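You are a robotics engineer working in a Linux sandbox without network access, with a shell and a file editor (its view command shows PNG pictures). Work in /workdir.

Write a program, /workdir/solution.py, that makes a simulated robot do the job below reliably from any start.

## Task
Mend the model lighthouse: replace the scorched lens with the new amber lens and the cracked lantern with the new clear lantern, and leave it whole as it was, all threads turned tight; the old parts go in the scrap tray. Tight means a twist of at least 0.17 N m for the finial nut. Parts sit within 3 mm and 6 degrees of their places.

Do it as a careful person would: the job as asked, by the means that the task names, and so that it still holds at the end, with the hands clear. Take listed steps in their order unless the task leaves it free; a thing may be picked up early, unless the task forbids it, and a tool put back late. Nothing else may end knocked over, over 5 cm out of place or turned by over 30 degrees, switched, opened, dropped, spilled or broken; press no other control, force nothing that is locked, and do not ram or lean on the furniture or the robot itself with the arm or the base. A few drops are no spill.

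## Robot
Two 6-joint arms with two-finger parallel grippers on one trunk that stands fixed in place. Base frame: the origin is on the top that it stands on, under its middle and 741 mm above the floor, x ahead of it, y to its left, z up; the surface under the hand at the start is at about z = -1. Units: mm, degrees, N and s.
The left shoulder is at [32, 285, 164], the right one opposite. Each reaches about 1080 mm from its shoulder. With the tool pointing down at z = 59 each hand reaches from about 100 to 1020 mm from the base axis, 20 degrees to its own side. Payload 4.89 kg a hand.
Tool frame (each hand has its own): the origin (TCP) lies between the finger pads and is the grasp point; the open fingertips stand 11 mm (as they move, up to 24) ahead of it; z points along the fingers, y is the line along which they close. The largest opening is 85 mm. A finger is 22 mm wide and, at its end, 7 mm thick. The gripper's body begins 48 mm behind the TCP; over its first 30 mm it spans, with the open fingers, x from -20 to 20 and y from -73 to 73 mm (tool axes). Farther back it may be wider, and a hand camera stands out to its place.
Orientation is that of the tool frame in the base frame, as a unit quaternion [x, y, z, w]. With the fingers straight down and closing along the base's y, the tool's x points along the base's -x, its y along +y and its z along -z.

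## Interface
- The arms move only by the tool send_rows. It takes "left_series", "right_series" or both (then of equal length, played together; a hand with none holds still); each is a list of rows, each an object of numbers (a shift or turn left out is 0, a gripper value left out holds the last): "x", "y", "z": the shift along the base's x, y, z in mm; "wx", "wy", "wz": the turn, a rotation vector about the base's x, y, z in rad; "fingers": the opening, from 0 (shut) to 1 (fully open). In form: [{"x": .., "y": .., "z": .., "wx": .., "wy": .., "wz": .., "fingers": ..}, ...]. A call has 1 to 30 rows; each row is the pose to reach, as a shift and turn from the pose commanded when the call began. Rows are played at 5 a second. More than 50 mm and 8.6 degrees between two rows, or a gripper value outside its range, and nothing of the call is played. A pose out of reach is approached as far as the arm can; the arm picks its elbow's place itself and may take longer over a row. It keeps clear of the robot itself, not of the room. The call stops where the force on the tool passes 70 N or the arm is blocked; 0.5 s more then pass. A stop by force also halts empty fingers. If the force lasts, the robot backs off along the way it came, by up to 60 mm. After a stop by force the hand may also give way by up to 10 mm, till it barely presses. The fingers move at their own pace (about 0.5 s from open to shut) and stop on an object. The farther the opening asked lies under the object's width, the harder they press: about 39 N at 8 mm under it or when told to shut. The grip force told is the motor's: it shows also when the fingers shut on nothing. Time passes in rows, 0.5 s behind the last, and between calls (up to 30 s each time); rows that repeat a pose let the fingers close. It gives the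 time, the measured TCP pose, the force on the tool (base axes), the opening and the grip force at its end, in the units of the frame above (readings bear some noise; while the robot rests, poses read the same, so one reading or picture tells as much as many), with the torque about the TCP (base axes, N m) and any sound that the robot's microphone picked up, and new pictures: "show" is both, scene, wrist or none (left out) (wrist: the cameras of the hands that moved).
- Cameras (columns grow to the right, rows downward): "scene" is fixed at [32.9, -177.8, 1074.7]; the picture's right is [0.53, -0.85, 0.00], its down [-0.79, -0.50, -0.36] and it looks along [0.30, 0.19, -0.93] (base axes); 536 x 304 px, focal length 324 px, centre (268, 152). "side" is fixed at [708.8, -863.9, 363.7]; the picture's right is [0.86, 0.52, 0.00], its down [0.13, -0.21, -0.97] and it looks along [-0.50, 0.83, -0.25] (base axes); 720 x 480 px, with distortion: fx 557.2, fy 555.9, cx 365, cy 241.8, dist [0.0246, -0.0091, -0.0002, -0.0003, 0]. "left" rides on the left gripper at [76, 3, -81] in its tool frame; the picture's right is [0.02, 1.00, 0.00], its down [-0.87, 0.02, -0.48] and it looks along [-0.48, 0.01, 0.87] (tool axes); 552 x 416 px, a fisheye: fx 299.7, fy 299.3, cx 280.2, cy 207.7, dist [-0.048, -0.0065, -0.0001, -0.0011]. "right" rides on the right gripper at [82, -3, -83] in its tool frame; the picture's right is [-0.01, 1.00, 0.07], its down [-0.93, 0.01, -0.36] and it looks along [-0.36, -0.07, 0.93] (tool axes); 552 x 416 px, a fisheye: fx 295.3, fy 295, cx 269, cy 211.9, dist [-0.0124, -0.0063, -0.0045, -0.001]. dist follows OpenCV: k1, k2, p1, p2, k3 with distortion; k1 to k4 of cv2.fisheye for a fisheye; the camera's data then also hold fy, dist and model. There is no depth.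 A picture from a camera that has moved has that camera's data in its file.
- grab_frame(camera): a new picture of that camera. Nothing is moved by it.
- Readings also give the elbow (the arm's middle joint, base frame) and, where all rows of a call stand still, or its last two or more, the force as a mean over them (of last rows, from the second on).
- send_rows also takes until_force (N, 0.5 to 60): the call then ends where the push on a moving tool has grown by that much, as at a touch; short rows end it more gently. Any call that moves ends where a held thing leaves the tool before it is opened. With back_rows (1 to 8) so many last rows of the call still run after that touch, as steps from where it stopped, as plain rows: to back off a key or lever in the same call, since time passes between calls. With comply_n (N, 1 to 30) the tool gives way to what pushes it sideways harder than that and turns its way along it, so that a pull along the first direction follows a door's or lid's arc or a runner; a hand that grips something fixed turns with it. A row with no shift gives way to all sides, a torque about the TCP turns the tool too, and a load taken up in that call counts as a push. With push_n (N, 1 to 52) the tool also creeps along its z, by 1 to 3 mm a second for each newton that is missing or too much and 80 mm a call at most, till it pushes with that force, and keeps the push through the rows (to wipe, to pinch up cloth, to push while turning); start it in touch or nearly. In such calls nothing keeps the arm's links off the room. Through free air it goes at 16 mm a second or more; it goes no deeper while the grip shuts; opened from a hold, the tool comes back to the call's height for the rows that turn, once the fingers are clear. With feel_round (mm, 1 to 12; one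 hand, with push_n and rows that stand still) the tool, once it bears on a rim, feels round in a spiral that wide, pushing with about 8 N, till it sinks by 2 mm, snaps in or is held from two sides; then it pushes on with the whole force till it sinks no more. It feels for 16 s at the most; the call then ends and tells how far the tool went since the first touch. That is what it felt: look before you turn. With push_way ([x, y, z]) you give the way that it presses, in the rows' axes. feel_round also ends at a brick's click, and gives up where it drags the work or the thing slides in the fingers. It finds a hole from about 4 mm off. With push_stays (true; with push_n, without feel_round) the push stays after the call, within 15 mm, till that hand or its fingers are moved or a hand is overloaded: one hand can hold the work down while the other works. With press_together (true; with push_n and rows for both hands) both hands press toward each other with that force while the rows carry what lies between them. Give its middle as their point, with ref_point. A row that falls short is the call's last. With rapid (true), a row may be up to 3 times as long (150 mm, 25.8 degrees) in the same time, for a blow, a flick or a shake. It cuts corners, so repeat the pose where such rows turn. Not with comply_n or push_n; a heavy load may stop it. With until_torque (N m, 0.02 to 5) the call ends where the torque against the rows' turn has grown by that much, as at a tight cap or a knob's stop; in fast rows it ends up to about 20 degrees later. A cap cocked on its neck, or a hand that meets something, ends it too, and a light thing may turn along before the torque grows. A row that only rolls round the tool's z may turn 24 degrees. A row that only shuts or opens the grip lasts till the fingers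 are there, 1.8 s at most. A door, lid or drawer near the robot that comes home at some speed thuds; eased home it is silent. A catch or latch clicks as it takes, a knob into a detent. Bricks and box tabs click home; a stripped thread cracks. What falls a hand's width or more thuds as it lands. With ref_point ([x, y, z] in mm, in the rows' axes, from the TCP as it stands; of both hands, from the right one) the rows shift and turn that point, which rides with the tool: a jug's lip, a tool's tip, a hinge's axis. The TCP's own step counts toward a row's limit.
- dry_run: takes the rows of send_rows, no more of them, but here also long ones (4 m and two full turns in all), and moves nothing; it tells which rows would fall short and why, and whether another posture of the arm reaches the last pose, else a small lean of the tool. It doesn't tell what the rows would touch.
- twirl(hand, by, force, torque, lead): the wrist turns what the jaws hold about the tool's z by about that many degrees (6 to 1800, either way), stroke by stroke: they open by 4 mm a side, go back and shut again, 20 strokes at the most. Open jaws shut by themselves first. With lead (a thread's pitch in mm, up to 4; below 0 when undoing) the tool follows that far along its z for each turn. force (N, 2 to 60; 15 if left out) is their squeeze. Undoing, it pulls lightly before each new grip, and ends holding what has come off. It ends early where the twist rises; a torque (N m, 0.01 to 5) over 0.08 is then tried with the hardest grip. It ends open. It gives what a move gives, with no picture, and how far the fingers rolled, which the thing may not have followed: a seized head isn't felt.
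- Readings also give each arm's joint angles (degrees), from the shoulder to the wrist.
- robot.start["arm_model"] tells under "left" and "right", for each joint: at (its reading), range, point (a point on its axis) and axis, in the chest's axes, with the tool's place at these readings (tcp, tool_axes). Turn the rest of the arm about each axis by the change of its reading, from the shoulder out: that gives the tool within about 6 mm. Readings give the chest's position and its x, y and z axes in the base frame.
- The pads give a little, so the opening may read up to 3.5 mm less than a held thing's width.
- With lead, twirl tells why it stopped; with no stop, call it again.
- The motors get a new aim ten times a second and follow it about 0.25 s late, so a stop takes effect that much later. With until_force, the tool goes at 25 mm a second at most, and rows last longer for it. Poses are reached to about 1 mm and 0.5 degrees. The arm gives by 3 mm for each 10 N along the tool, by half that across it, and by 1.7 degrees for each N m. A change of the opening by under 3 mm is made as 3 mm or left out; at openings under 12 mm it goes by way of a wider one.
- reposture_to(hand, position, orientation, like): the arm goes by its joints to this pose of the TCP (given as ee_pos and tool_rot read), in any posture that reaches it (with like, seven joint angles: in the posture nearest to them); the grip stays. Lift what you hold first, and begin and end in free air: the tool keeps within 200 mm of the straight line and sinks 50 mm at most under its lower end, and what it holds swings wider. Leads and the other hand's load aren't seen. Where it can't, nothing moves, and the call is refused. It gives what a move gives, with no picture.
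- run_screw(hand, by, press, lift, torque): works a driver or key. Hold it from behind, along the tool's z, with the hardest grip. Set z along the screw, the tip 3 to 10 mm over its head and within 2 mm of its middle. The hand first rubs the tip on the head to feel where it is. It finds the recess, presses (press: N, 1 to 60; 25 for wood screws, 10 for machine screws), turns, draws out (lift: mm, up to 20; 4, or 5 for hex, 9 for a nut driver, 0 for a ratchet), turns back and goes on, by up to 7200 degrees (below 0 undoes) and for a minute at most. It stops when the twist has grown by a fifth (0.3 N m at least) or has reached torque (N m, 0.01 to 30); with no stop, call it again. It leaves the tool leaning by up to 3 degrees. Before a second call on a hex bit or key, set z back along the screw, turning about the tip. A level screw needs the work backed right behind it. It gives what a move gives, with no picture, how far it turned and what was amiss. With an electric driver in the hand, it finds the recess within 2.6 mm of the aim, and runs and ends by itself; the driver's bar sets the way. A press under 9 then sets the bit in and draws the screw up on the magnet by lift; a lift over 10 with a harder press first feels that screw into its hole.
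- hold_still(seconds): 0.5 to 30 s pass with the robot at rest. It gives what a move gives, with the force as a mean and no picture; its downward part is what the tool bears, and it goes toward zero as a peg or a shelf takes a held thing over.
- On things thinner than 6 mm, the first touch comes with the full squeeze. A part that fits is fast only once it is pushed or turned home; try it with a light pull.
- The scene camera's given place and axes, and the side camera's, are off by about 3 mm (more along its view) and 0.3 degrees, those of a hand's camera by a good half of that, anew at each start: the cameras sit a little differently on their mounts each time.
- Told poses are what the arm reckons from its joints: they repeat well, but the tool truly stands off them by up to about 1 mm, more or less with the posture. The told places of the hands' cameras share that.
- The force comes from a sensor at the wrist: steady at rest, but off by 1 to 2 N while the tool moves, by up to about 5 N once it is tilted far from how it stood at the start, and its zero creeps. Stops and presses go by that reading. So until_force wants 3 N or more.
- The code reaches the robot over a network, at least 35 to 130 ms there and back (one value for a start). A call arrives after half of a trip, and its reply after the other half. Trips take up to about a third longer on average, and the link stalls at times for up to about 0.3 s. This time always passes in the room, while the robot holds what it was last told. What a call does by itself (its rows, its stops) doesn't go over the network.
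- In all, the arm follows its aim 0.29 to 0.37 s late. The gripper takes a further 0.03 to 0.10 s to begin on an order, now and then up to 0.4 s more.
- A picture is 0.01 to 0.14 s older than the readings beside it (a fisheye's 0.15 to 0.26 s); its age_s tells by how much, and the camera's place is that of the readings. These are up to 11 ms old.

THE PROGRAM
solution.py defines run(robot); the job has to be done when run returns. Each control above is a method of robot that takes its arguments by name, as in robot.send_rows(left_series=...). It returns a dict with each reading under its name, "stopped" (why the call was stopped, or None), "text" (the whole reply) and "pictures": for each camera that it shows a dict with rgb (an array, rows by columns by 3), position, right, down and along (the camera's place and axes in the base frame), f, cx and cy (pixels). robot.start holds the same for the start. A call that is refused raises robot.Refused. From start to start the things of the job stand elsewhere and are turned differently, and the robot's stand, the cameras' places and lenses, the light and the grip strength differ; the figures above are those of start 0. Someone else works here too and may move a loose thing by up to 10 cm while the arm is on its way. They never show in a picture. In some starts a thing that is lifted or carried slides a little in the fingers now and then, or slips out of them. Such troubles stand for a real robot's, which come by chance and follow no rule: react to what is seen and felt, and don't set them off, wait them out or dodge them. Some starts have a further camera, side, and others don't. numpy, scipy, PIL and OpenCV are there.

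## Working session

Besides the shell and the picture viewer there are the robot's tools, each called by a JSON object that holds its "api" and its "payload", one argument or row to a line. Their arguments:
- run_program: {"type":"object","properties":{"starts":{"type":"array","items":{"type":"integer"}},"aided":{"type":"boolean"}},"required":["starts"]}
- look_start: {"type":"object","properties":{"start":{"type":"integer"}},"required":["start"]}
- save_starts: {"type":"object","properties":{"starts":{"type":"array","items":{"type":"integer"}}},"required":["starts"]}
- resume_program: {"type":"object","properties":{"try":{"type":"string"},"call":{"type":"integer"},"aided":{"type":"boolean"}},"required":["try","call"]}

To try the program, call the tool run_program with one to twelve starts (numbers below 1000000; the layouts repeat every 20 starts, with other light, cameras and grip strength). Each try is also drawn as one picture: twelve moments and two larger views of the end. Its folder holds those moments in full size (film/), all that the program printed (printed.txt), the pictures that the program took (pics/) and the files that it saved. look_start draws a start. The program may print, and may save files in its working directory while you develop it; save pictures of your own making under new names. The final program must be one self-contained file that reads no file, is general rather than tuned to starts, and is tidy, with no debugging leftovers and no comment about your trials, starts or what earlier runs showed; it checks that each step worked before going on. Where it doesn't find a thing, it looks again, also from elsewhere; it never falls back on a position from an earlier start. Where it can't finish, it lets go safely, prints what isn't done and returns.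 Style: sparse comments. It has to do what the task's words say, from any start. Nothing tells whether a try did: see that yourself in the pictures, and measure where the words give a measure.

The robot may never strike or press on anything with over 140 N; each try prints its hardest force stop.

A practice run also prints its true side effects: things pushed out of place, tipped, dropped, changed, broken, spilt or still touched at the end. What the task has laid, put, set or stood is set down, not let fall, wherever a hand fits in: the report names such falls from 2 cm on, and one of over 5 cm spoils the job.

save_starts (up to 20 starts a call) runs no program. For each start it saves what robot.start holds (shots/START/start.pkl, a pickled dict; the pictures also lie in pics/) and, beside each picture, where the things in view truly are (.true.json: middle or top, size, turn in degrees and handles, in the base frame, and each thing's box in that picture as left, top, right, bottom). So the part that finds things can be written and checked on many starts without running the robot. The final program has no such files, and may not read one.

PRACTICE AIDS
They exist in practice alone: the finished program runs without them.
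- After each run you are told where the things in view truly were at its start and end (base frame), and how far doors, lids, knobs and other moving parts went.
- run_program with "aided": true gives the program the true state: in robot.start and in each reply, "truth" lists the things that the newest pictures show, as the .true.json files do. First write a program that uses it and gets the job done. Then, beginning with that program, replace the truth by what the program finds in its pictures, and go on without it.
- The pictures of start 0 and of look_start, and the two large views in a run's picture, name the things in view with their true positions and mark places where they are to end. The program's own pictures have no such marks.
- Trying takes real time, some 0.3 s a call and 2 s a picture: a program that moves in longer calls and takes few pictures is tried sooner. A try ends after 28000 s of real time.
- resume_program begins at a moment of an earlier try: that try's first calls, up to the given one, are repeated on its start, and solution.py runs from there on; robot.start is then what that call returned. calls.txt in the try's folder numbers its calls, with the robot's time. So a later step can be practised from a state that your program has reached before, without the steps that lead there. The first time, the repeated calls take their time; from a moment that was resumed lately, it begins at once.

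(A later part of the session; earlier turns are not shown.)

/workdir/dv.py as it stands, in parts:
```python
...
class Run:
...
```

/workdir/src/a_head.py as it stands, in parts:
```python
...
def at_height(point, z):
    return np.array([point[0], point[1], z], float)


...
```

```bash
cd /workdir && awk '$1>=88 && $1<=105' runs/027_start37/log.txt | grep ">" | cut -c1-230; for r in 027_start36:amber 027_start39:finial 026_start29:clear 027_start43:amber; do d=${r%:*}; n=${r#*:}; echo == $d; python3 - <<E
from dv import *
R=Run('$d'); last={}
for n,name,h,m,g,T in R.meta:
    for k,t in T.items():
        c=np.array(t['centre'])
        if k in last and np.linalg.norm(c-last[k][0])>2.5 and c[2]<40 and last[k][0][2]<40: print(k,last[k][1],'->',n,last[k][0],c,'tilt',t['tilt'],'tcp',last[k][2],h[0])
        last[k]=(c,n,h[0])
E
done
```

```text
  88  116.3       > r 15 {'push_n': 6} [364.0, -19.4, 179.6] j7 -167.9 F [0.1, -4.3, 8.1] Tz -0.02 w 25.3 g 91.9  
  89  122.4         > r 1  [363.9, -19.7, 177.1] j7 -168.0 F [-0.4, 0.7, -1.8] Tz 0.01 w 38.1 g 0.1  
  90  126.0         > r 15  [363.4, -19.1, 178.2] j7 167.9 F [0.4, 0.9, -4.5] Tz 0.0 w 38.1 g 0.1  
  92  128.9           > r 1  [363.1, -19.4, 179.5] j7 167.7 F [0.0, 0.7, -6.6] Tz 0.0 w 25.3 g 89.5  
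  93  133.1       > r 15 {'push_n': 6} [363.7, -18.7, 180.0] j7 -167.7 F [-2.0, -1.1, 5.4] Tz -0.02 w 25.3 g 90.0  
  94  134.1         > r 2  [363.7, -18.8, 180.0] j7 -167.6 F [0.4, -0.1, -0.7] Tz 0.0 w 25.3 g 89.5  
  95  134.9         > r 1  [363.5, -18.8, 181.9] j7 -167.6 F [0.9, 0.3, -0.6] Tz -0.01 w 25.3 g 88.5  
  96  135.8         > r 1  [363.5, -18.9, 184.0] j7 -167.6 F [0.8, 0.6, -0.5] Tz -0.01 w 25.3 g 88.5  
  97  136.6         > r 1  [363.5, -19.1, 186.1] j7 -167.6 F [0.9, 0.8, -1.2] Tz -0.01 w 25.3 g 88.8  
  98  137.5         > r 1  [363.5, -18.7, 186.7] j7 -167.6 F [1.3, 0.9, -0.9] Tz 0.0 w 25.3 g 88.7  
  99  138.3         > r 1  [363.6, -19.0, 187.6] j7 -167.6 F [1.3, 1.4, -0.5] Tz 0.0 w 25.3 g 89.3  
 100  139.2         > r 1  [363.6, -18.9, 188.4] j7 -167.6 F [1.3, 1.3, -0.3] Tz 0.0 w 25.3 g 89.2  
 101  140.0         > r 1  [363.6, -18.8, 189.4] j7 -167.6 F [0.5, 1.0, -0.8] Tz -0.01 w 25.3 g 89.1  
 103  141.1       fit [V103] -> [B([363.58 -18.8  162.35] s0.991 t0.0 m0.72),[0. 0. 0. 0. 0. 0.]]
 104  141.1           fit [V104] -> [B([363.58 -18.79 162.4 ] s0.986 t0.0 m0.74),[0. 0. 0. 0. 0. 0.]]
 105  142.3         > r 2 {'until_force': 9} [363.4, -18.8, 197.5] j7 -167.6 F [0.8, 0.4, -0.9] Tz 0.0 w 25.3 g 88.1  
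== 027_start36
amber lens 205 -> 208 [330. 251.   8.] [281. 226.   8.] tilt 0 tcp [329.7 247.8 118.7] [330.  250.   57.3]
== 027_start39
finial nut 317 -> 320 [208. -28.  11.] [ 159. -105.   11.] tilt 0 tcp [207.9 -28.7 119. ] [207.9 -28.5  56.2]
== 026_start29
clear lantern 229 -> 232 [188. 242.  14.] [217. 299.  14.] tilt 0 tcp [190.7 237.  126.1] [187.6 241.6  62.8]
== 027_start43
```

```bash
cd /workdir && sed -n '100,145p' runs/027_start37/calls.txt | cut -c1-200; grep -h "r 1 .* w 3[6-9]\.[0-9] g" runs/02[567]*/log.txt | grep -o " w 3[6-9].[0-9]" | sort | uniq -c | tr '\n' ' '; for d in runs/02[567]*; do awk -v d=$d '/> [rl] 1 /{ if ($2-t>3.2) print d,$0 } {if($3==">")t=$2}' $d/log.txt | cut -c1-170; done
```

```text
100 139.2 s send_rows
101 140.0 s send_rows
102 141.1 s hold_still
103 141.1 s grab_frame
104 141.2 s grab_frame
105 142.3 s send_rows
106 142.4 s dry_run
107 143.2 s send_rows
108 144.7 s send_rows
109 146.3 s send_rows
110 147.4 s hold_still
111 147.4 s grab_frame
112 149.9 s send_rows
113 152.1 s send_rows
114 153.2 s send_rows
115 154.4 s send_rows
116 156.1 s send_rows
117 157.5 s send_rows
118 158.4 s send_rows
119 159.4 s hold_still
120 159.5 s grab_frame
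121 160.4 s send_rows
122 161.5 s hold_still
123 163.4 s send_rows
124 164.5 s hold_still
125 164.5 s grab_frame
126 165.4 s send_rows
127 166.3 s send_rows
128 167.1 s send_rows
129 168.0 s send_rows
130 169.0 s send_rows
131 170.1 s hold_still
132 170.2 s grab_frame
133 172.6 s send_rows
134 172.7 s dry_run
135 173.8 s send_rows
136 175.2 s send_rows
137 176.8 s send_rows
138 177.9 s hold_still
139 178.0 s grab_frame
140 180.4 s send_rows
141 182.6 s send_rows
142 183.7 s send_rows
143 184.9 s send_rows
144 186.5 s send_rows
145 188.0 s send_rows
     53  w 36.0       4  w 36.1       7  w 36.3     137  w 36.4      57  w 36.5      57  w 36.7      81  w 36.8      40  w 36.9      36  w 37.1      40  w 37.2      25  w 37.6       2  w 37.7       1  w 38.1       1  w 38.4       1  w 38.7       1  w 39.2       1  w 39.3       1  w 39.4       2  w 39.5       2  w 39.6       1  w 39.9 runs/025_start20   51   60.0             > l 1  [176.8, -48.2, 216.1] j7 -149.6 F [0.0, 0.4, 0.7] Tz 0.0 w 40.0 g 0.1  
runs/025_start23   51   57.0             > l 1  [176.1, -85.1, 219.8] j7 -150.6 F [-0.1, -0.2, 0.6] Tz 0.02 w 40.7 g 0.0  
runs/026_start26   45   46.8             > r 1  [237.3, 50.0, 216.4] j7 150.0 F [0.0, -0.3, 0.9] Tz -0.01 w 41.2 g 0.1  
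runs/026_start27   44   47.4             > r 1  [305.9, 53.0, 222.4] j7 149.9 F [0.1, -0.3, 0.2] Tz 0.02 w 40.8 g 0.0  
runs/026_start28   45   48.2             > r 1  [394.4, -151.3, 221.5] j7 150.4 F [0.3, 0.2, 0.0] Tz 0.02 w 41.2 g 0.1  
runs/026_start30   44   48.0             > r 1  [155.8, -48.8, 216.1] j7 150.0 F [-0.3, -1.3, 0.4] Tz 0.01 w 41.3 g 0.1  
runs/027_start33   44   44.0             > r 1  [314.7, 18.5, 217.0] j7 150.4 F [-0.1, 0.2, 0.0] Tz 0.02 w 39.3 g 0.0  
runs/027_start37   89  122.4         > r 1  [363.9, -19.7, 177.1] j7 -168.0 F [-0.4, 0.7, -1.8] Tz 0.01 w 38.1 g 0.1  
runs/027_start39   44   46.7             > r 1  [334.4, -73.4, 220.5] j7 150.1 F [-0.1, -0.2, 0.6] Tz 0.0 w 40.4 g 0.0  
runs/027_start40   52   58.4             > l 1  [177.6, -47.9, 216.3] j7 -150.2 F [0.5, 0.1, 0.6] Tz 0.01 w 40.0 g 0.0  
```

```bash
cd /workdir && cat > solution.py <<'E'
import numpy as np
def show(r,tag):
    t={x['name']:x for x in r.get('truth') or [] if isinstance(x,dict) and 'centre' in x}
    print(tag,r['clock'],r['right_ee_pos'],r['right_ft_force'],r['right_torque'],r['right_width'],r['right_grip_force'],r['stopped'],[(k,t[k]['centre'],t[k]['yaw'],t[k]['tilt']) for k in('finial nut','lighthouse tower') if k in t])
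def run(robot):
    show(robot.grab_frame(camera='right'),'a')
    r=robot.send_rows(right_series=[dict(fingers=36.9/85)],show='wrist'); show(r,'open'); print(r['text'][:700])
    show(robot.grab_frame(camera='side'),'s')
    r=robot.send_rows(right_series=[dict(wz=-0.4*k) for k in range(1,5)],show='wrist'); show(r,'roll')
    show(robot.grab_frame(camera='side'),'s')
    r=robot.send_rows(right_series=[dict(z=2)],show='wrist'); show(r,'up')
    r=robot.send_rows(right_series=[dict(fingers=60/85)],show='wrist'); show(r,'open')
E
```

```text
(no output)
```

{"api": "resume_program", "payload": {
  "try": "027_start37",
  "call": 88,
  "aided": true
}}

```text
start 37: the program crashed; ended at 116 s after 1 calls; force stops 0; side effects: lh finial is still touched; lh finial was turned back after it was tightened; picture: runs/028_start37/film.png
truly, at the start (base frame, mm): lighthouse tower middle [364.0, -20.0, 76.0], turned -120.0 degrees; amber lens middle [283.0, 243.0, 10.0], turned -117.0 degrees; clear lantern middle [291.0, 150.0, 16.0], turned 7.0 degrees; lantern roof middle [363.0, -20.0, 137.0], turned -120.0 degrees; finial nut middle [363.0, -20.0, 160.0], turned -120.0 degrees; cracked lantern middle [363.0, -20.0, 108.0], turned -120.0 degrees; scrap tray top [296.0, -253.0, -3.0], turned -103.0 degrees; red t-shirt middle [390.0, 456.0, 34.0], its own corners (two of the hem, then the upper outer ends) [[388.0, 530.0, -1.0], [407.0, 444.0, -1.0], [287.0, 436.0, -2.0], [470.0, 512.0, -2.0]], the middle of its top edge [322.0, 380.0, 1.0], 16% lying open; shirt basket middle [381.0, 459.0, 22.0], turned -178.0 degrees
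truly, at the end (base frame, mm): lighthouse tower middle [364.0, -20.0, 76.0], turned -119.0 degrees; amber lens middle [283.0, 243.0, 10.0], turned -117.0 degrees; clear lantern middle [291.0, 150.0, 16.0], turned 7.0 degrees; lantern roof middle [363.0, -20.0, 137.0], turned -119.0 degrees; finial nut middle [363.0, -20.0, 164.0], turned 119.0 degrees; cracked lantern middle [363.0, -20.0, 108.0], turned -119.0 degrees; scrap tray top [296.0, -253.0, -3.0], turned -103.0 degrees; scrap tray middle [296.0, -253.0, 6.0], turned -103.0 degrees; spares tray middle [276.0, 211.0, -1.0], turned -88.0 degrees
Traceback (most recent call last):
  File "solution.py", line 6, in run
    show(robot.grab_frame(camera='right'),'a')
    ~~~~^^^^^^^^^^^^^^^^^^^^^^^^^^^^^^^^^^^^^^
  File "solution.py", line 4, in show
    print(tag,r['clock'],r['right_ee_pos'],r['right_ft_force'],r['right_torque'],r['right_width'],r['right_grip_force'],r['stopped'],[(k,t[k]['centre'],t[k]['yaw'],t[k]['tilt']) for k in('finial nut','lighthouse tower') if k in t])
              ~^^^^^^^^^
KeyError: 'clock'
```

```bash
cd /workdir && sed -i "s/print(tag,r\['clock'\].*r\['stopped'\],/print(tag,[r.get(k) for k in ('clock','right_ee_pos','right_ft_force','right_torque','right_width','right_grip_force','stopped')],/" solution.py && cat solution.py | head -5
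```

```text
import numpy as np
def show(r,tag):
    t={x['name']:x for x in r.get('truth') or [] if isinstance(x,dict) and 'centre' in x}
    print(tag,[r.get(k) for k in ('clock','right_ee_pos','right_ft_force','right_torque','right_width','right_grip_force','stopped')],[(k,t[k]['centre'],t[k]['yaw'],t[k]['tilt']) for k in('finial nut','lighthouse tower') if k in t])
def run(robot):
```

{"api": "resume_program", "payload": {
  "try": "027_start37",
  "call": 88,
  "aided": true
}}

```text
start 37: the program ran to its end; ended at 127 s after 7 calls; force stops 0; side effects: lh finial is still touched; picture: runs/029_start37/film.png
truly, at the start (base frame, mm): lighthouse tower middle [364.0, -20.0, 76.0], turned -120.0 degrees; amber lens middle [283.0, 243.0, 10.0], turned -117.0 degrees; clear lantern middle [291.0, 150.0, 16.0], turned 7.0 degrees; lantern roof middle [363.0, -20.0, 137.0], turned -120.0 degrees; finial nut middle [363.0, -20.0, 160.0], turned -120.0 degrees; cracked lantern middle [363.0, -20.0, 108.0], turned -120.0 degrees; scrap tray top [296.0, -253.0, -3.0], turned -103.0 degrees; red t-shirt middle [390.0, 456.0, 34.0], its own corners (two of the hem, then the upper outer ends) [[388.0, 530.0, -1.0], [407.0, 444.0, -1.0], [287.0, 436.0, -2.0], [470.0, 512.0, -2.0]], the middle of its top edge [322.0, 380.0, 1.0], 16% lying open; shirt basket middle [381.0, 459.0, 22.0], turned -178.0 degrees
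truly, at the end (base frame, mm): lighthouse tower middle [385.0, -10.0, 80.0], turned -122.0 degrees; amber lens middle [283.0, 243.0, 10.0], turned -117.0 degrees; clear lantern middle [291.0, 150.0, 16.0], turned 7.0 degrees; lantern roof middle [381.0, -11.0, 140.0], turned -120.0 degrees; finial nut middle [379.0, -12.0, 167.0], turned 27.0 degrees; cracked lantern middle [383.0, -11.0, 111.0], turned -121.0 degrees; scrap tray top [296.0, -253.0, -3.0], turned -103.0 degrees; scrap tray middle [296.0, -253.0, 6.0], turned -103.0 degrees; spares tray middle [276.0, 211.0, -1.0], turned -88.0 degrees
a [None, None, None, None, None, None, None] [('finial nut', [363.0, -20.0, 164.0], 119.0, 0), ('lighthouse tower', [364.0, -20.0, 76.0], -119.0, 0)]
open [122.5, [363.9, -19.5, 177.4], [-0.2, -0.4, -1.9], [0.01, 0.12, 0.0], 38.1, 0.0, None] [('finial nut', [363.0, -20.0, 165.0], 119.0, 0), ('lighthouse tower', [364.0, -20.0, 77.0], -120.0, 0)]
clock: 122.5
left_ee_pos: [20.6, 239.0, 519.5]
left_tool_rot: [0.5, 0.866, 0.0, 0.0]
left_ft_force: [1.0, 0.6, 0.2]
left_mean force: [0.69, 0.39, -0.08]
left_torque: [-0.1, 0.14, -0.01]
left_width: 85.1
left_grip_force: 0.0
left_joint angles: [55.9, -38.1, 0.0, 85.9, 47.7, 90.0, -4.1]
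left_elbow: [-93.0, 633.1, 497.9]
right_ee_pos: [363.9, -19.5, 177.4]
right_tool_rot: [0.976, 0.219, -0.001, 0.0]
right_ft_force: [-0.2, -0.4, -1.9]
right_mean force: [-0.14, -0.36, -1.64]
right_torque: [0.01, 0.12, 0.0]
right_width: 38.1
right_grip_force: 0.0
right_joint angles: [37.3, 4.2, 0.0, 111.3, 115.4, 89.9, -168.0]
right_elbow: [80.1, -396.1, 588.0]
right joints allow a turn about the tool's z of: [340
s [None, None, None, None, None, None, None] [('finial nut', [363.0, -20.0, 165.0], 119.0, 0), ('lighthouse tower', [364.0, -20.0, 77.0], -120.0, 0)]
roll [124.0, [363.8, -19.7, 176.9], [0.2, -0.6, -0.4], [-0.14, 0.02, 0.03], 38.4, 0.0, None] [('finial nut', [363.0, -19.0, 164.0], 27.0, 0), ('lighthouse tower', [364.0, -19.0, 76.0], -121.0, 0)]
s [None, None, None, None, None, None, None] [('finial nut', [363.0, -19.0, 164.0], 27.0, 0), ('lighthouse tower', [364.0, -19.0, 76.0], -121.0, 0)]
up [125.8, [363.4, -19.6, 177.7], [0.0, 0.5, -4.4], [-0.06, 0.01, -0.01], 38.1, 0.0, None] [('finial nut', [363.0, -19.0, 165.0], 27.0, 0), ('lighthouse tower', [364.0, -19.0, 77.0], -121.0, 0)]
open [126.8, [363.8, -19.3, 178.7], [1.6, 1.5, -6.9], [-0.25, 0.33, 0.0], 60.2, 0.1, None] [('finial nut', [379.0, -12.0, 167.0], 27.0, 3), ('lighthouse tower', [385.0, -10.0, 80.0], -122.0, 3)]
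```

```bash
cd /workdir && ls runs/029_start37/pics/*.png; python3 - <<'E'
import cv2,glob,numpy as np
fs=[f for f in sorted(glob.glob('runs/029_start37/pics/*right.png'))][-5:]
ims=[cv2.resize(cv2.imread(f)[200:380,170:370],None,fx=2,fy=2,interpolation=cv2.INTER_CUBIC) for f in fs]
ims.append(ims[0]*0)
cv2.imwrite('v/m.png',np.vstack([np.hstack(ims[:3]),np.hstack(ims[3:6])]))
E
for d in runs/02[567]*; do echo -n "$(basename $d) $(grep -m1 -A1 'shut_on finial' $d/log.txt | grep -o ' w .*' ) | "; done
```

```text
runs/029_start37/pics/110_right.png
runs/029_start37/pics/111_right.png
runs/029_start37/pics/113_side.png
runs/029_start37/pics/114_right.png
runs/029_start37/pics/115_side.png
runs/029_start37/pics/116_right.png
runs/029_start37/pics/117_right.png
025_start20  w 24.0 g 62.5   | 025_start22  w 24.8 g 81.0   | 025_start23  w 24.4 g 42.0   | 025_start24  w 25.5 g 76.2   | 026_start25  w 25.3 g 50.7   | 026_start26  w 25.2 g 81.7   | 026_start27  w 24.8 g 39.1   | 026_start28  w 24.9 g 57.7   | 026_start29  w 25.6 g 47.0   | 026_start30  w 25.2 g 34.6   | 026_start31  w 24.8 g 69.7   | 026_start32  w 24.8 g 36.9   | 027_start21  w 25.3 g 71.2   | 027_start33  w 24.0 g 41.8   | 027_start34  w 24.0 g 57.0   | 027_start35  w 24.8 g 33.4   | 027_start36  w 24.7 g 83.6   | 027_start37  w 25.3 g 91.5   | 027_start38  w 24.8 g 38.0   | 027_start39  w 24.4 g 41.1   | 027_start40  w 24.0 g 51.6   | 027_start41  w 25.2 g 67.5   | 027_start42  w 24.7 g 62.6   | 027_start43  w 24.4 g 84.0   | 
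```

View /workdir/v/m.png

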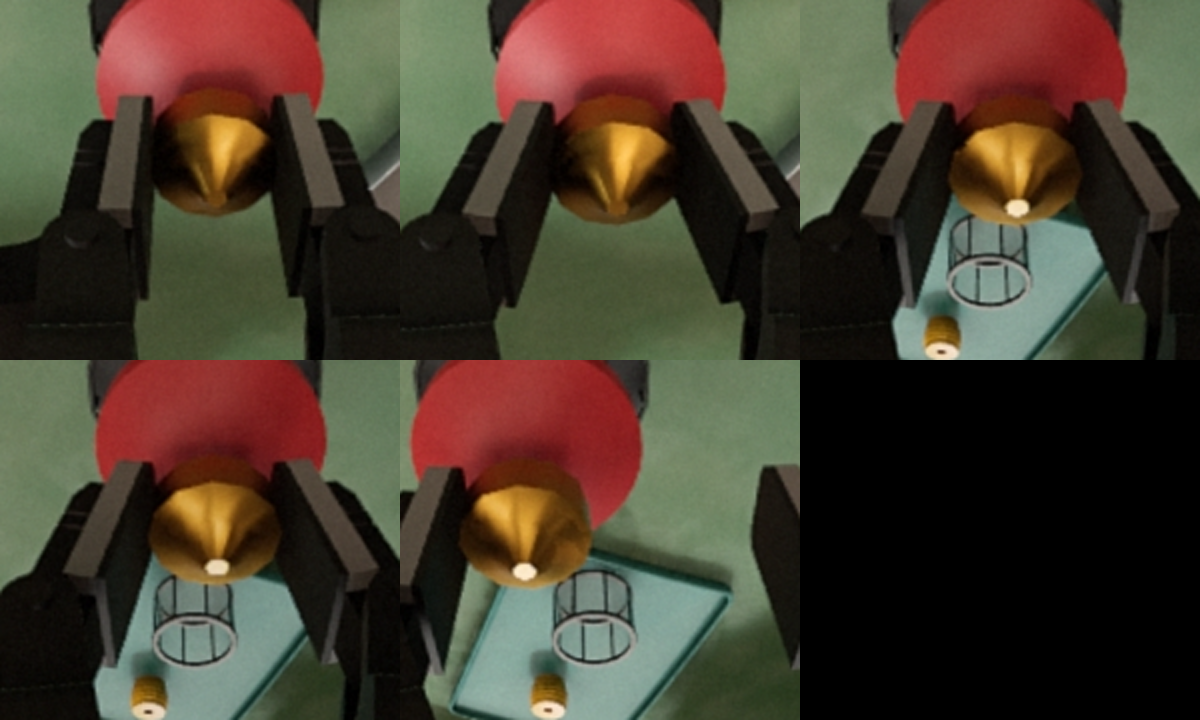

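```bash
cd /workdir && cat > probe_head.py <<'E'
import numpy as np
def show(r,tag):
    t={x['name']:x for x in r.get('truth') or [] if isinstance(x,dict) and 'centre' in x}
    print(tag,[r.get(k) for k in ('clock','right_ee_pos','right_ft_force','right_torque','right_width','right_grip_force','stopped')],[(k[:3],t[k]['centre'],t[k]['yaw'],t[k]['tilt']) for k in('finial nut','lighthouse tower') if k in t])
E
cat probe_head.py > solution.py; cat >> solution.py <<'E'
def run(robot):
    def s(tag,rows,**k):
        r=robot.send_rows(right_series=rows,show='wrist',**k); show(r,tag); return r
    s('unload',[dict(z=2)])
    s('ease',[dict(fingers=22/85)])
    r=s('open',[dict(fingers=29/85)]); print([l for l in r['text'].split('\n') if not l.startswith(('left','right_','chest','truth'))][:6])
    s('open',[dict(fingers=37/85)])
    s('wait',[dict()]*15)
    s('shut',[dict(fingers=22/85)])
    s('open',[dict(fingers=37/85)])
E
```

```text
(no output)
```

{"api": "resume_program", "payload": {
  "try": "027_start37",
  "call": 88,
  "aided": true
}}

```text
start 37: the program ran to its end; ended at 135 s after 7 calls; force stops 0; side effects: the hand isn't clear of lh finial; lh finial was turned back after it was tightened; picture: runs/030_start37/film.png
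truly, at the start (base frame, mm): lighthouse tower middle [364.0, -20.0, 76.0], turned -120.0 degrees; amber lens middle [283.0, 243.0, 10.0], turned -117.0 degrees; clear lantern middle [291.0, 150.0, 16.0], turned 7.0 degrees; lantern roof middle [363.0, -20.0, 137.0], turned -120.0 degrees; finial nut middle [363.0, -20.0, 160.0], turned -120.0 degrees; cracked lantern middle [363.0, -20.0, 108.0], turned -120.0 degrees; scrap tray top [296.0, -253.0, -3.0], turned -103.0 degrees; red t-shirt middle [390.0, 456.0, 34.0], its own corners (two of the hem, then the upper outer ends) [[388.0, 530.0, -1.0], [407.0, 444.0, -1.0], [287.0, 436.0, -2.0], [470.0, 512.0, -2.0]], the middle of its top edge [322.0, 380.0, 1.0], 16% lying open; shirt basket middle [381.0, 459.0, 22.0], turned -178.0 degrees
truly, at the end (base frame, mm): lighthouse tower middle [363.0, -19.0, 76.0], turned -119.0 degrees; amber lens middle [283.0, 243.0, 10.0], turned -117.0 degrees; clear lantern middle [291.0, 150.0, 16.0], turned 7.0 degrees; lantern roof middle [363.0, -19.0, 137.0], turned -119.0 degrees; finial nut middle [362.0, -19.0, 164.0], turned 119.0 degrees; cracked lantern middle [362.0, -19.0, 108.0], turned -120.0 degrees; scrap tray top [296.0, -253.0, -3.0], turned -103.0 degrees; scrap tray middle [296.0, -253.0, 6.0], turned -103.0 degrees; spares tray middle [276.0, 211.0, -1.0], turned -88.0 degrees
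unload [117.2, [364.1, -19.5, 179.8], [1.0, -0.4, 2.8], [-0.12, 0.11, 0.01], 25.3, 92.0, None] [('fin', [363.0, -20.0, 164.0], 119.0, 0), ('lig', [364.0, -20.0, 76.0], -119.0, 0)]
ease [118.6, [364.1, -19.5, 179.8], [1.3, -0.1, 2.6], [-0.13, 0.16, 0.03], 25.6, 36.6, None] [('fin', [363.0, -20.0, 164.0], 119.0, 0), ('lig', [364.0, -20.0, 76.0], -119.0, 0)]
open [120.5, [364.1, -19.5, 179.4], [1.1, 1.0, 0.4], [-0.15, 0.15, -0.02], 28.5, 0.1, None] [('fin', [363.0, -20.0, 164.0], 119.0, 0), ('lig', [364.0, -20.0, 76.0], -119.0, 0)]
['clock: 120.5', "right joints allow a turn about the tool's z of: [340.0, 0.0]"]
open [127.0, [363.5, -19.0, 177.6], [0.1, 1.0, -4.1], [-0.16, 0.03, 0.0], 36.5, 0.0, None] [('fin', [363.0, -19.0, 165.0], 119.0, 0), ('lig', [364.0, -19.0, 77.0], -119.0, 0)]
wait [130.6, [363.9, -18.9, 177.6], [0.1, 0.6, -4.7], [-0.1, 0.03, 0.0], 36.5, 0.1, None] [('fin', [363.0, -19.0, 165.0], 119.0, 0), ('lig', [364.0, -19.0, 76.0], -119.0, 0)]
shut [131.9, [363.8, -18.8, 179.8], [0.0, -0.2, -3.9], [0.0, 0.15, 0.0], 25.6, 43.8, None] [('fin', [363.0, -19.0, 164.0], 119.0, 0), ('lig', [364.0, -19.0, 76.0], -119.0, 0)]
open [134.6, [363.1, -19.2, 178.7], [1.0, 1.3, -0.4], [-0.21, 0.16, 0.02], 37.1, 0.1, None] [('fin', [362.0, -19.0, 164.0], 119.0, 0), ('lig', [363.0, -19.0, 76.0], -119.0, 0)]
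```

```bash
cd /workdir && cat > crops.py <<'E'
import cv2,glob,numpy as np,sys
d=sorted(glob.glob('runs/'+sys.argv[1]+'*'))[-1]; n=int(sys.argv[2]); k=float(sys.argv[3]) if len(sys.argv)>3 else 1.3
fs=[f for f in sorted(glob.glob(d+'/pics/*right.png'))][-n:]
ims=[cv2.resize(cv2.imread(f)[200:380,170:370],None,fx=k,fy=k,interpolation=cv2.INTER_CUBIC) for f in fs]
while len(ims)%4: ims.append(ims[0]*0)
cv2.imwrite('v/m.png',np.vstack([np.hstack(ims[j:j+4]) for j in range(0,len(ims),4)]))
E
python3 crops.py 030 7
```

```text
(no output)
```

View /workdir/v/m.png

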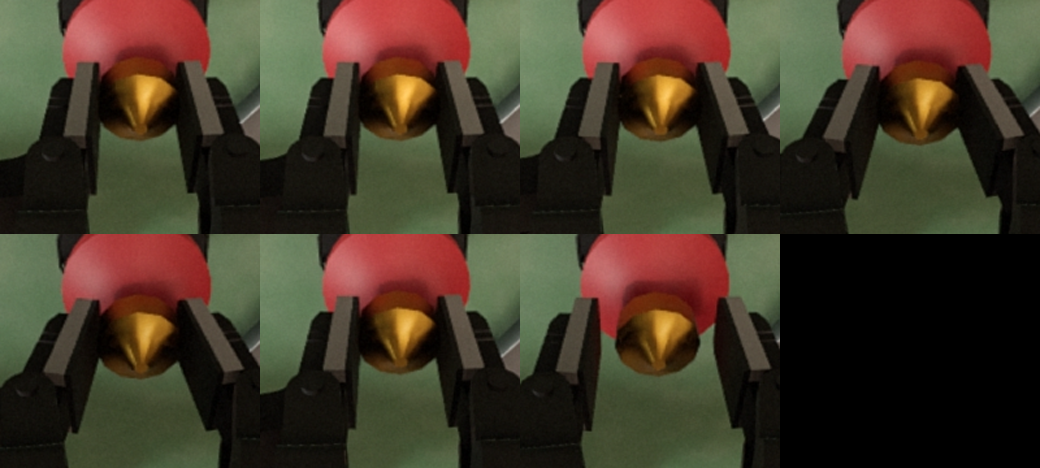

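```bash
cd /workdir && cat probe_head.py > solution.py; cat >> solution.py <<'E'
def run(robot):
    def s(tag,rows,**k):
        r=robot.send_rows(right_series=rows,show='wrist',**k); show(r,tag); return r
    s('shut',[dict(fingers=21/85)])
    s('roll',[dict(wz=np.radians(335)*k/15) for k in range(1,16)],push_n=6)
    s('open',[dict(fingers=37/85)])
    s('back',[dict(wz=-np.radians(100)*k/15) for k in range(1,16)])
E
```

```text
(no output)
```

{"api": "resume_program", "payload": {
  "try": "027_start37",
  "call": 86,
  "aided": true
}}

```text
start 37: the program ran to its end; ended at 121 s after 4 calls; force stops 0; side effects: the hand isn't clear of lh finial; lh finial was turned back after it was tightened; picture: runs/031_start37/film.png
truly, at the start (base frame, mm): lighthouse tower middle [364.0, -20.0, 76.0], turned -120.0 degrees; amber lens middle [283.0, 243.0, 10.0], turned -117.0 degrees; clear lantern middle [291.0, 150.0, 16.0], turned 7.0 degrees; lantern roof middle [363.0, -20.0, 137.0], turned -120.0 degrees; finial nut middle [363.0, -20.0, 160.0], turned -120.0 degrees; cracked lantern middle [363.0, -20.0, 108.0], turned -120.0 degrees; scrap tray top [296.0, -253.0, -3.0], turned -103.0 degrees; red t-shirt middle [390.0, 456.0, 34.0], its own corners (two of the hem, then the upper outer ends) [[388.0, 530.0, -1.0], [407.0, 444.0, -1.0], [287.0, 436.0, -2.0], [470.0, 512.0, -2.0]], the middle of its top edge [322.0, 380.0, 1.0], 16% lying open; shirt basket middle [381.0, 459.0, 22.0], turned -178.0 degrees
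truly, at the end (base frame, mm): lighthouse tower middle [364.0, -20.0, 76.0], turned -119.0 degrees; amber lens middle [283.0, 243.0, 10.0], turned -117.0 degrees; clear lantern middle [291.0, 150.0, 16.0], turned 7.0 degrees; lantern roof middle [363.0, -20.0, 137.0], turned -119.0 degrees; finial nut middle [363.0, -20.0, 164.0], turned 118.0 degrees; cracked lantern middle [363.0, -20.0, 108.0], turned -119.0 degrees; scrap tray top [296.0, -253.0, -3.0], turned -103.0 degrees; scrap tray middle [296.0, -253.0, 6.0], turned -103.0 degrees; spares tray middle [276.0, 211.0, -1.0], turned -88.0 degrees
shut [112.0, [364.1, -19.5, 178.6], [1.6, 0.8, 0.0], [-0.15, 0.19, 0.0], 25.3, 52.6, None] [('fin', [363.0, -20.0, 164.0], 143.0, 0), ('lig', [364.0, -20.0, 76.0], -120.0, 0)]
roll [116.2, [364.0, -19.5, 179.7], [-0.2, -0.6, 7.8], [-0.15, 0.2, -0.03], 25.3, 52.1, None] [('fin', [363.0, -20.0, 164.0], 118.0, 0), ('lig', [364.0, -20.0, 76.0], -119.0, 0)]
open [117.7, [364.0, -19.5, 179.7], [0.6, 1.2, -0.2], [-0.18, 0.1, 0.0], 37.8, 0.0, None] [('fin', [363.0, -20.0, 164.0], 118.0, 0), ('lig', [364.0, -20.0, 76.0], -119.0, 0)]
back [121.4, [363.0, -19.6, 176.6], [-0.2, 1.0, -0.9], [-0.16, -0.01, 0.01], 37.1, 0.1, None] [('fin', [363.0, -20.0, 164.0], 118.0, 0), ('lig', [364.0, -20.0, 76.0], -119.0, 0)]
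```

```bash
cd /workdir
cat yaws.py; for r in 027_start34 027_start41 027_start35 027_start39 027_start33; do echo $r; python3 - <<E
from dv import *
R=Run('$r'); last=None; out=[]
for n,name,h,m,g,T in R.meta:
    t=T.get('lighthouse tower')
    if t and (last is None or t['yaw']!=last[1] or np.abs(np.subtract(t['centre'],last[2])).max()>1): out.append(f"{last[0] if last else 0}-{n}:{t['yaw']:.0f}{t['centre'][:2]}")
    if t: last=(n,t['yaw'],t['centre'])
print(' '.join(out))
E
done; awk '$1>=385' runs/027_start41/log.txt | grep ">" | cut -c1-130
```

```text
import sys; from dv import *
for r in sys.argv[1:]:
    R=Run(r); last=None; out=[]
    for m in R.meta:
        t=m[5].get('lighthouse tower')
        if t and (last is None or abs(t['yaw']-last)>1): out.append(f"{m[0]}:{t['yaw']:.0f}"); last=t['yaw']
    print(r,' '.join(out))
027_start34
0-6:-80[339.0, 92.0] 49-111:-65[340.0, 92.0]
027_start41
0-6:-49[367.0, 8.0] 49-114:-26[368.0, 9.0]
027_start35
0-6:-68[187.0, 42.0] 50-112:-59[190.0, 43.0]
027_start39
0-6:-122[335.0, -73.0] 49-122:-119[334.0, -73.0]
027_start33
0-6:-122[315.0, 18.0] 49-117:-117[315.0, 18.0]
 386  539.1         > r 1  [368.9, 8.2, 179.0] j7 -168.3 F [0.6, 0.3, -1.1] Tz 0.0 w 36.7 g 0.0  
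 387  540.3           > r 1  [368.9, 8.3, 179.3] j7 -168.3 F [0.5, 0.9, -0.2] Tz 0.02 w 25.2 g 67.3  
 388  541.6       > r 3  [369.4, 8.7, 179.2] j7 -168.3 F [-1.1, -1.3, 15.4] Tz -0.02 w 25.2 g 67.7  
 389  542.6       > r 1  [369.1, 9.3, 179.2] j7 -163.6 F [-0.4, -0.6, 15.8] Tz 0.16 w 25.2 g 68.1  
 390  543.5       > r 1  [369.3, 9.0, 179.2] j7 -161.2 F [1.2, -0.2, 15.5] Tz 0.17 w 25.2 g 67.8  
 391  544.4       > r 1  [369.3, 9.2, 179.2] j7 -158.7 F [-0.4, 0.9, 15.4] Tz 0.14 w 25.2 g 67.5  
 392  545.4       > r 1  [369.3, 9.2, 179.2] j7 -158.6 F [-0.5, 0.8, 17.7] Tz 0.1 w 25.2 g 67.7  
 393  546.3       > r 1  [369.4, 9.1, 179.2] j7 -156.1 F [0.6, 0.0, 18.1] Tz 0.16 w 25.2 g 67.3  
 394  547.3       > r 1  [369.4, 9.1, 179.2] j7 -155.9 F [0.0, 0.4, 20.4] Tz 0.1 w 25.2 g 67.9  
 395  548.2       > r 1  [369.5, 9.0, 179.2] j7 -153.8 F [0.2, 0.0, 19.8] Tz 0.2 w 25.2 g 67.4  
 396  549.2       > r 1  [369.5, 9.0, 179.2] j7 -153.7 F [-0.7, -0.4, 22.4] Tz 0.12 w 25.2 g 67.5  
 397  550.1       > r 1  [369.8, 9.2, 179.4] j7 -151.3 F [-0.2, 0.1, 22.6] Tz 0.21 w 25.2 g 67.6  
 398  551.1       > r 1  [369.8, 9.2, 179.4] j7 -151.2 F [-1.9, -0.7, 27.5] Tz 0.16 w 25.2 g 67.5  
 399  552.0       > r 1  [369.8, 9.2, 179.4] j7 -151.1 F [-1.5, -0.4, 25.5] Tz 0.11 w 25.2 g 68.0  
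 400  553.0       > r 1  [370.2, 9.3, 179.4] j7 -149.0 F [0.7, 0.5, 24.2] Tz 0.2 w 25.2 g 67.9  
 401  553.9       > r 1  [370.2, 9.3, 179.4] j7 -148.8 F [-1.6, -1.0, 29.5] Tz 0.11 w 25.2 g 67.7  
 402  554.9       > r 1  [370.4, 9.6, 179.0] j7 -146.3 F [0.6, -0.9, 28.7] Tz 0.24 w 25.2 g 67.7  
 403  556.4       > r 4  [369.5, 9.2, 179.2] j7 -145.8 F [0.3, 1.7, 7.7] Tz 0.02 w 25.2 g 67.9  
 404  557.5       > r 2  [368.9, 8.4, 179.1] j7 -145.8 F [0.2, 0.8, 1.8] Tz 0.02 w 25.2 g 68.2  
 405  559.4       > r 1  [368.9, 8.3, 179.1] j7 -145.9 F [-0.7, 0.5, -4.3] Tz 0.01 w 25.2 g 67.8  
 406  560.4       > r 1  [369.0, 8.3, 179.1] j7 -145.9 F [-1.0, 0.4, -0.8] Tz 0.02 w 25.2 g 67.6  
 407  562.4       > r 1  [369.0, 8.3, 179.0] j7 -145.9 F [-0.6, 0.2, -0.7] Tz 0.0 w 41.1 g 0.1  
 408  564.1   > r 5  [368.7, 8.4, 258.9] j7 -145.9 F [-0.5, -0.1, -1.1] Tz -0.01 w 41.1 g 0.1  
```

```bash
cd /workdir && cat probe_head.py > solution.py; cat >> solution.py <<'E'
def run(robot):
    def s(rows,**k): return robot.send_rows(right_series=rows,**k)
    r=s([dict(fingers=0)])
    for _ in range(3): r=s([dict(z=-min(0.4*(38-r['right_ft_force'][2]),9)*k/3) for k in (1,2,3)])
    for k in range(16):
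        r=s([dict(wz=np.radians(2.5))],show='wrist' if k%3==0 else 'none')
        t={x['name']:x for x in r.get('truth') or [] if isinstance(x,dict) and 'centre' in x}
        print(r['right_joint angles'][6],r['right_ft_force'][2],r['right_torque'][2],[t[n]['yaw'] for n in('finial nut','lighthouse tower') if n in t and k%3==0],end=' | ')
E
```

```text
(no output)
```

{"api": "resume_program", "payload": {
  "try": "027_start41",
  "call": 407,
  "aided": true
}}

```text
start 41: the program ran to its end; ended at 583 s after 20 calls; force stops 0; side effects: lh finial is still touched; lh finial was turned back after it was tightened; picture: runs/032_start41/film.png
truly, at the start (base frame, mm): lighthouse tower middle [367.0, 8.0, 79.0], turned -49.0 degrees; amber lens middle [346.0, 240.0, 13.0], turned 144.0 degrees; clear lantern middle [335.0, 171.0, 19.0], turned 170.0 degrees; lantern roof middle [367.0, 7.0, 140.0], turned -49.0 degrees; finial nut middle [367.0, 7.0, 163.0], turned -49.0 degrees; cracked lantern middle [367.0, 7.0, 111.0], turned -49.0 degrees; scrap tray top [328.0, -255.0, 0.0], turned -103.0 degrees; book middle [605.0, 92.0, 96.0], turned -167.0 degrees; red t-shirt middle [496.0, 451.0, 37.0], its own corners (two of the hem, then the upper outer ends) [[505.0, 524.0, 2.0], [511.0, 437.0, 2.0], [391.0, 446.0, 1.0], [583.0, 496.0, 1.0]], the middle of its top edge [417.0, 386.0, 5.0], 16% lying open; spares tray middle [331.0, 214.0, 1.0], turned -99.0 degrees; shirt basket middle [488.0, 455.0, 26.0], turned 174.0 degrees; pen pot middle [589.0, -92.0, 45.0], turned 100.0 degrees
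truly, at the end (base frame, mm): lighthouse tower middle [367.0, 12.0, 79.0], turned -54.0 degrees; amber lens middle [367.0, 12.0, 112.0], turned 117.0 degrees; clear lantern middle [367.0, 11.0, 111.0], turned 142.0 degrees; lantern roof middle [367.0, 11.0, 140.0], turned -81.0 degrees; finial nut middle [366.0, 12.0, 163.0], turned 136.0 degrees; scorched lens middle [343.0, -307.0, 13.0], turned -121.0 degrees; cracked lantern middle [353.0, -227.0, 19.0], turned -18.0 degrees; scrap tray top [328.0, -255.0, 0.0], turned -103.0 degrees; book middle [605.0, 92.0, 96.0], turned -167.0 degrees; spares tray middle [331.0, 214.0, 1.0], turned -99.0 degrees; pen pot middle [589.0, -92.0, 45.0], turned 100.0 degrees; scrap tray middle [328.0, -255.0, 8.0], turned -103.0 degrees
-148.1 39.2 -0.18 [108.0, -54.0] | -150.4 38.0 -0.15 [] | -152.9 38.3 -0.12 [] | -155.7 37.7 -0.1 [116.0, -54.0] | -158.2 38.1 -0.08 [] | -160.7 38.3 -0.07 [] | -163.1 38.4 -0.06 [123.0, -54.0] | -165.5 37.2 -0.05 [] | -168.2 37.3 -0.04 [] | -170.6 37.5 -0.05 [131.0, -54.0] | -173.2 36.9 -0.04 [] | -175.2 37.4 -0.04 [] | -175.2 37.9 -0.03 [135.0, -54.0] | -175.3 37.3 -0.03 [] | -175.3 38.1 0.01 [] | -175.5 37.5 -0.03 [136.0, -54.0] |
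```

```bash
cd /workdir
awk '$1>=226 && $1<=262' runs/027_start40/log.txt | grep -v "slide\|coloured\|recognise\|spot_tower\|travel" | cut -c1-215 | sed 's/  */ /g' | head -48
```

```text
 226 309.1 > l 3 [208.4, 189.5, 73.7] j7 120.5 F [0.1, 0.2, -0.2] Tz -0.02 w 23.6 g 25.0 
 226 309.1 put_on_rod 73.30 13.80 
 226 309.1 find_tower 54.29 {'back': 45}
 227 310.9 > l 5 [208.9, 189.5, 241.9] j7 120.5 F [0.2, -0.3, -0.7] Tz -0.01 w 23.6 g 25.0 
 228 312.6 > l 5 [174.7, -2.5, 241.9] j7 149.2 F [0.2, 0.1, 0.1] Tz 0.0 w 23.6 g 25.8 
 229 313.6 > l 1 [175.0, -3.5, 211.2] j7 149.8 F [0.0, -0.1, 0.2] Tz 0.01 w 23.6 g 25.4 
 231 314.7 fit [V231] -> [B([177.52 -47.63 88.43] s0.931 t0.0 m0.73),[0. 0. 0. 0. 0. 0.]]
 231 314.7 <- find_tower V231
 231 314.7 tower B([177.52 -47.63 88.43] s0.931 t0.0 m0.73) table 1.9 mount [-1.06 2.67 -0.23 -0.31 -0.06 -0.01] lighthouse tower@231 [178.0, -48.0, 77.0] z[-1.0, 156.0] yaw-122.0 tilt0 finial nut@231 [287
 232 316.0 > l 2 [177.3, -48.6, 198.7] j7 152.4 F [0.2, 0.0, -0.1] Tz 0.0 w 23.6 g 24.8 
 234 317.1 fit [V231,V234] -> [B([177.42 -47.74 88.34] s0.931 t0.0 m0.67),[0. 0. 0. 0. 0. 0.]]
 234 317.1 check_load 
 235 317.1 fit [V235] -> [B([177.33 -47.34 169.51] s0.934 t0.3 m0.56),[0. 0. 0. 0. 0. 0.]]
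 235 317.1 fit [V235] -> [B([177.41 -46.36 167.74] s0.934 t0.3 m0.87),[0. 0. 0. 0. 0. 0.]]
 235 317.1 load B([177.41 -46.36 167.74] s0.934 t0.3 m0.87) mid [177.47 -46.38 179.7 ] in hand [-1.97 -0.25 31.06] amber lens@235 [177.0, -47.0, 180.0] z[168.0, 192.0] yaw10.0 tilt0
 235 317.1 !! slid amber lens [-0.76 -0.16 1.77] tilt 0.2 m0.87
 236 318.6 > l 2 {'until_force': 4} [177.5, -49.8, 191.6] j7 152.5 F [0.0, 0.2, 0.2] Tz 0.01 w 23.6 g 24.9 
 237 319.7 touch_down 66.34 
 238 321.3 > l 30 {'until_force': 4} [177.6, -50.0, 184.9] j7 152.5 F [-0.2, 0.3, -0.4] Tz 0.01 w 23.6 g 25.2 stopped in row 5 (left hand): the force on the tool changed by as much 
 238 321.3 <- touch_down True
 238 321.3 foot over gallery 70.38 over table 152.06
 239 322.3 > l 1 [177.8, -49.9, 188.3] j7 152.5 F [0.0, -0.2, -0.1] Tz 0.0 w 23.6 g 24.8 
 239 322.3 check_load 
 241 323.4 fit [V241] -> [B([177.86 -47.92 157.24] s0.934 t0.3 m0.89),[0. 0. 0. 0. 0. 0.]]
 241 323.4 load B([177.86 -47.92 157.24] s0.934 t0.3 m0.89) mid [177.92 -47.92 169.2 ] in hand [-2.02 -0.1 31.06] amber lens@241 [177.0, -49.0, 170.0] z[158.0, 182.0] yaw10.0 tilt0
 242 324.5 > l 1 [177.9, -50.0, 188.3] j7 152.5 F [-0.3, 0.0, -0.4] Tz 0.0 w 23.6 g 25.6 
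 243 325.4 > l 1 [176.6, -50.2, 188.5] j7 152.7 F [0.0, 0.1, -0.3] Tz 0.0 w 23.6 g 25.3 
 244 326.4 > l 1 [177.6, -50.0, 188.2] j7 152.5 F [0.0, -0.1, -0.2] Tz 0.0 w 23.6 g 24.9 
 244 326.4 touch_down 62.94 
 245 333.2 > l 30 {'until_force': 4} [177.7, -49.9, 126.7] j7 152.5 F [-0.4, 0.5, 3.5] Tz 0.01 w 23.6 g 25.0 
 245 333.2 <- touch_down False
 245 333.2 foot over gallery 7.85 over table 93.86
 245 333.2 !! TROUBLE in put_on_rod : the amber lens did not go onto the tower
 245 333.2 !! pecks amber lens 2
 247 337.6 > l 13 [177.2, -49.1, 248.6] j7 152.5 F [0.2, 0.2, 0.1] Tz 0.0 w 23.6 g 25.4 
 247 337.6 install amber lens 
 247 337.6 take amber lens 
 247 337.6 put_on_rod 73.30 13.80 
 247 337.6 find_tower 56.06 {'back': 45}
 248 338.8 > l 2 [175.5, -3.1, 241.2] j7 149.8 F [0.3, 0.0, 0.3] Tz 0.01 w 23.6 g 25.1 
 249 339.8 > l 1 [175.5, -2.7, 213.3] j7 149.5 F [0.1, -0.1, 0.4] Tz 0.02 w 23.6 g 25.4 
 251 340.9 fit [V251] -> [B([177.55 -47.69 88.3 ] s0.931 t0.0 m0.76),[0. 0. 0. 0. 0. 0.]]
 251 340.9 <- find_tower V251
 251 340.9 tower B([177.55 -47.69 88.3 ] s0.931 t0.0 m0.76) table 1.7 mount [-1.06 2.67 -0.23 -0.31 -0.06 -0.01] lighthouse tower@251 [178.0, -48.0, 77.0] z[-1.0, 156.0] yaw-122.0 tilt0 finial nut@251 [287
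 252 342.2 > l 2 [177.1, -49.8, 199.9] j7 152.5 F [0.1, 0.1, 0.1] Tz 0.01 w 23.6 g 24.5 
 254 343.3 fit [V251,V254] -> [B([177.5 -47.8 88.21] s0.931 t0.0 m0.68),[0. 0. 0. 0. 0. 0.]]
 254 343.3 check_load 
 255 343.3 fit [V255] -> [B([177.1 -47.76 168.94] s0.934 t0.4 m0.88),[0. 0. 0. 0. 0. 0.]]
```

```bash
cd /workdir && cat > pecks.py <<'E'
import re,glob,sys,numpy as np
from dv import *
num=lambda s:np.array([float(x) for x in re.findall(r'-?\d+\.?\d*(?:e[-+]\d+)?',s)])
rows={}
for d in sorted(sum((glob.glob('runs/'+a+'*') for a in sys.argv[1:]),[])):
    R=Run(os.path.basename(d)); on=False
    for l in open(d+'/log.txt'):
        w=l.split()
        if len(w)<3 or not w[0].isdigit(): continue
        n=int(w[0])
        if w[2] in('install','fasten'): part=w[3]; on=True
        if w[2] in('park','discard'): on=False
        if w[2]=='>': tcp=num(re.search(r'\[([^\]]*)\] j7',l).group(1)); F=num(re.search(r'F \[([^\]]*)\]',l).group(1))
        if w[2]=='spot_tower': st=True
        if w[2]=='fit' and 'st' in dir() and st: tower=num(re.search(r'B\(\[([^\]]*)\]',l).group(1)); st=False
        if w[2]=='load': ih=num(re.search(r'in hand \[([^\]]*)\]',l).group(1)); q=Rotation.from_quat(R.meta[R.ids.index(n)][2][1])
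        if w[2]=='foot' and on:
            z=float(w[5]); off=q.inv().apply(at_height(tcp+q.apply(ih)-tower,0))
            ok=z<{'amber':14,'clear':6.5,'roof':44,'finial':70.3}[part]
            rows.setdefault(part,[]).append((d[-2:],off[0],off[1],ok,z,*q.inv().apply(F)[:2],*(tcp+q.apply(ih)-tower)[:2]))
for p,r in rows.items():
    a=np.array([x[1:] for x in r],float); ok=a[:,2]>0
    print(p,'ok',ok.sum(),'mean off',a[ok,:2].mean(0),'sd',a[ok,:2].std(0),'z',np.percentile(a[ok,3],[0,50,100]),'F',a[ok,4:6].mean(0))
    print('   miss',' '.join(f'{x[0]}({x[1]:.1f},{x[2]:.1f},z{x[4]:.1f})' for x in r if not x[3]))
E
python3 pecks.py 025 026 027
```

```text
amber ok 25 mean off [ 0.21 -0.09] sd [0.34 0.29] z [ 7.85 10.1  12.29] F [ 0.11 -0.03]
   miss 31(0.5,-0.2,z73.5) 21(0.2,0.6,z72.9) 34(-0.1,0.9,z75.2) 34(0.0,-0.4,z75.3) 35(-0.1,-0.4,z73.3) 37(0.2,-0.3,z72.8) 40(0.3,-0.3,z70.4) 41(-0.2,-0.2,z74.6) 41(-0.6,-0.4,z74.7) 43(-0.6,-0.2,z75.3) 43(-0.3,0.1,z75.2)
clear ok 24 mean off [ 0.08 -0.06] sd [0.29 0.37] z [2.62 3.53 5.44] F [-0.04 -0.2 ]
   miss 
roof ok 23 mean off [ 0.09 -0.08] sd [0.33 0.32] z [40.21 40.9  42.33] F [ 0.07 -0.13]
   miss 23(-0.0,-0.0,z72.4) 26(-0.0,-0.1,z73.1) 32(-0.1,0.0,z73.2) 32(-0.2,-0.3,z73.1) 39(-0.4,0.1,z73.0)
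finial ok 23 mean off [ 0.05 -0.04] sd [0.51 0.39] z [65.37 67.35 69.42] F [-0.08 -0.12]
   miss 24(-0.3,-0.3,z72.0) 26(-0.2,0.2,z72.6) 42(0.5,-0.3,z72.0) 42(0.3,-0.3,z72.4) 42(0.7,0.2,z72.3)
```

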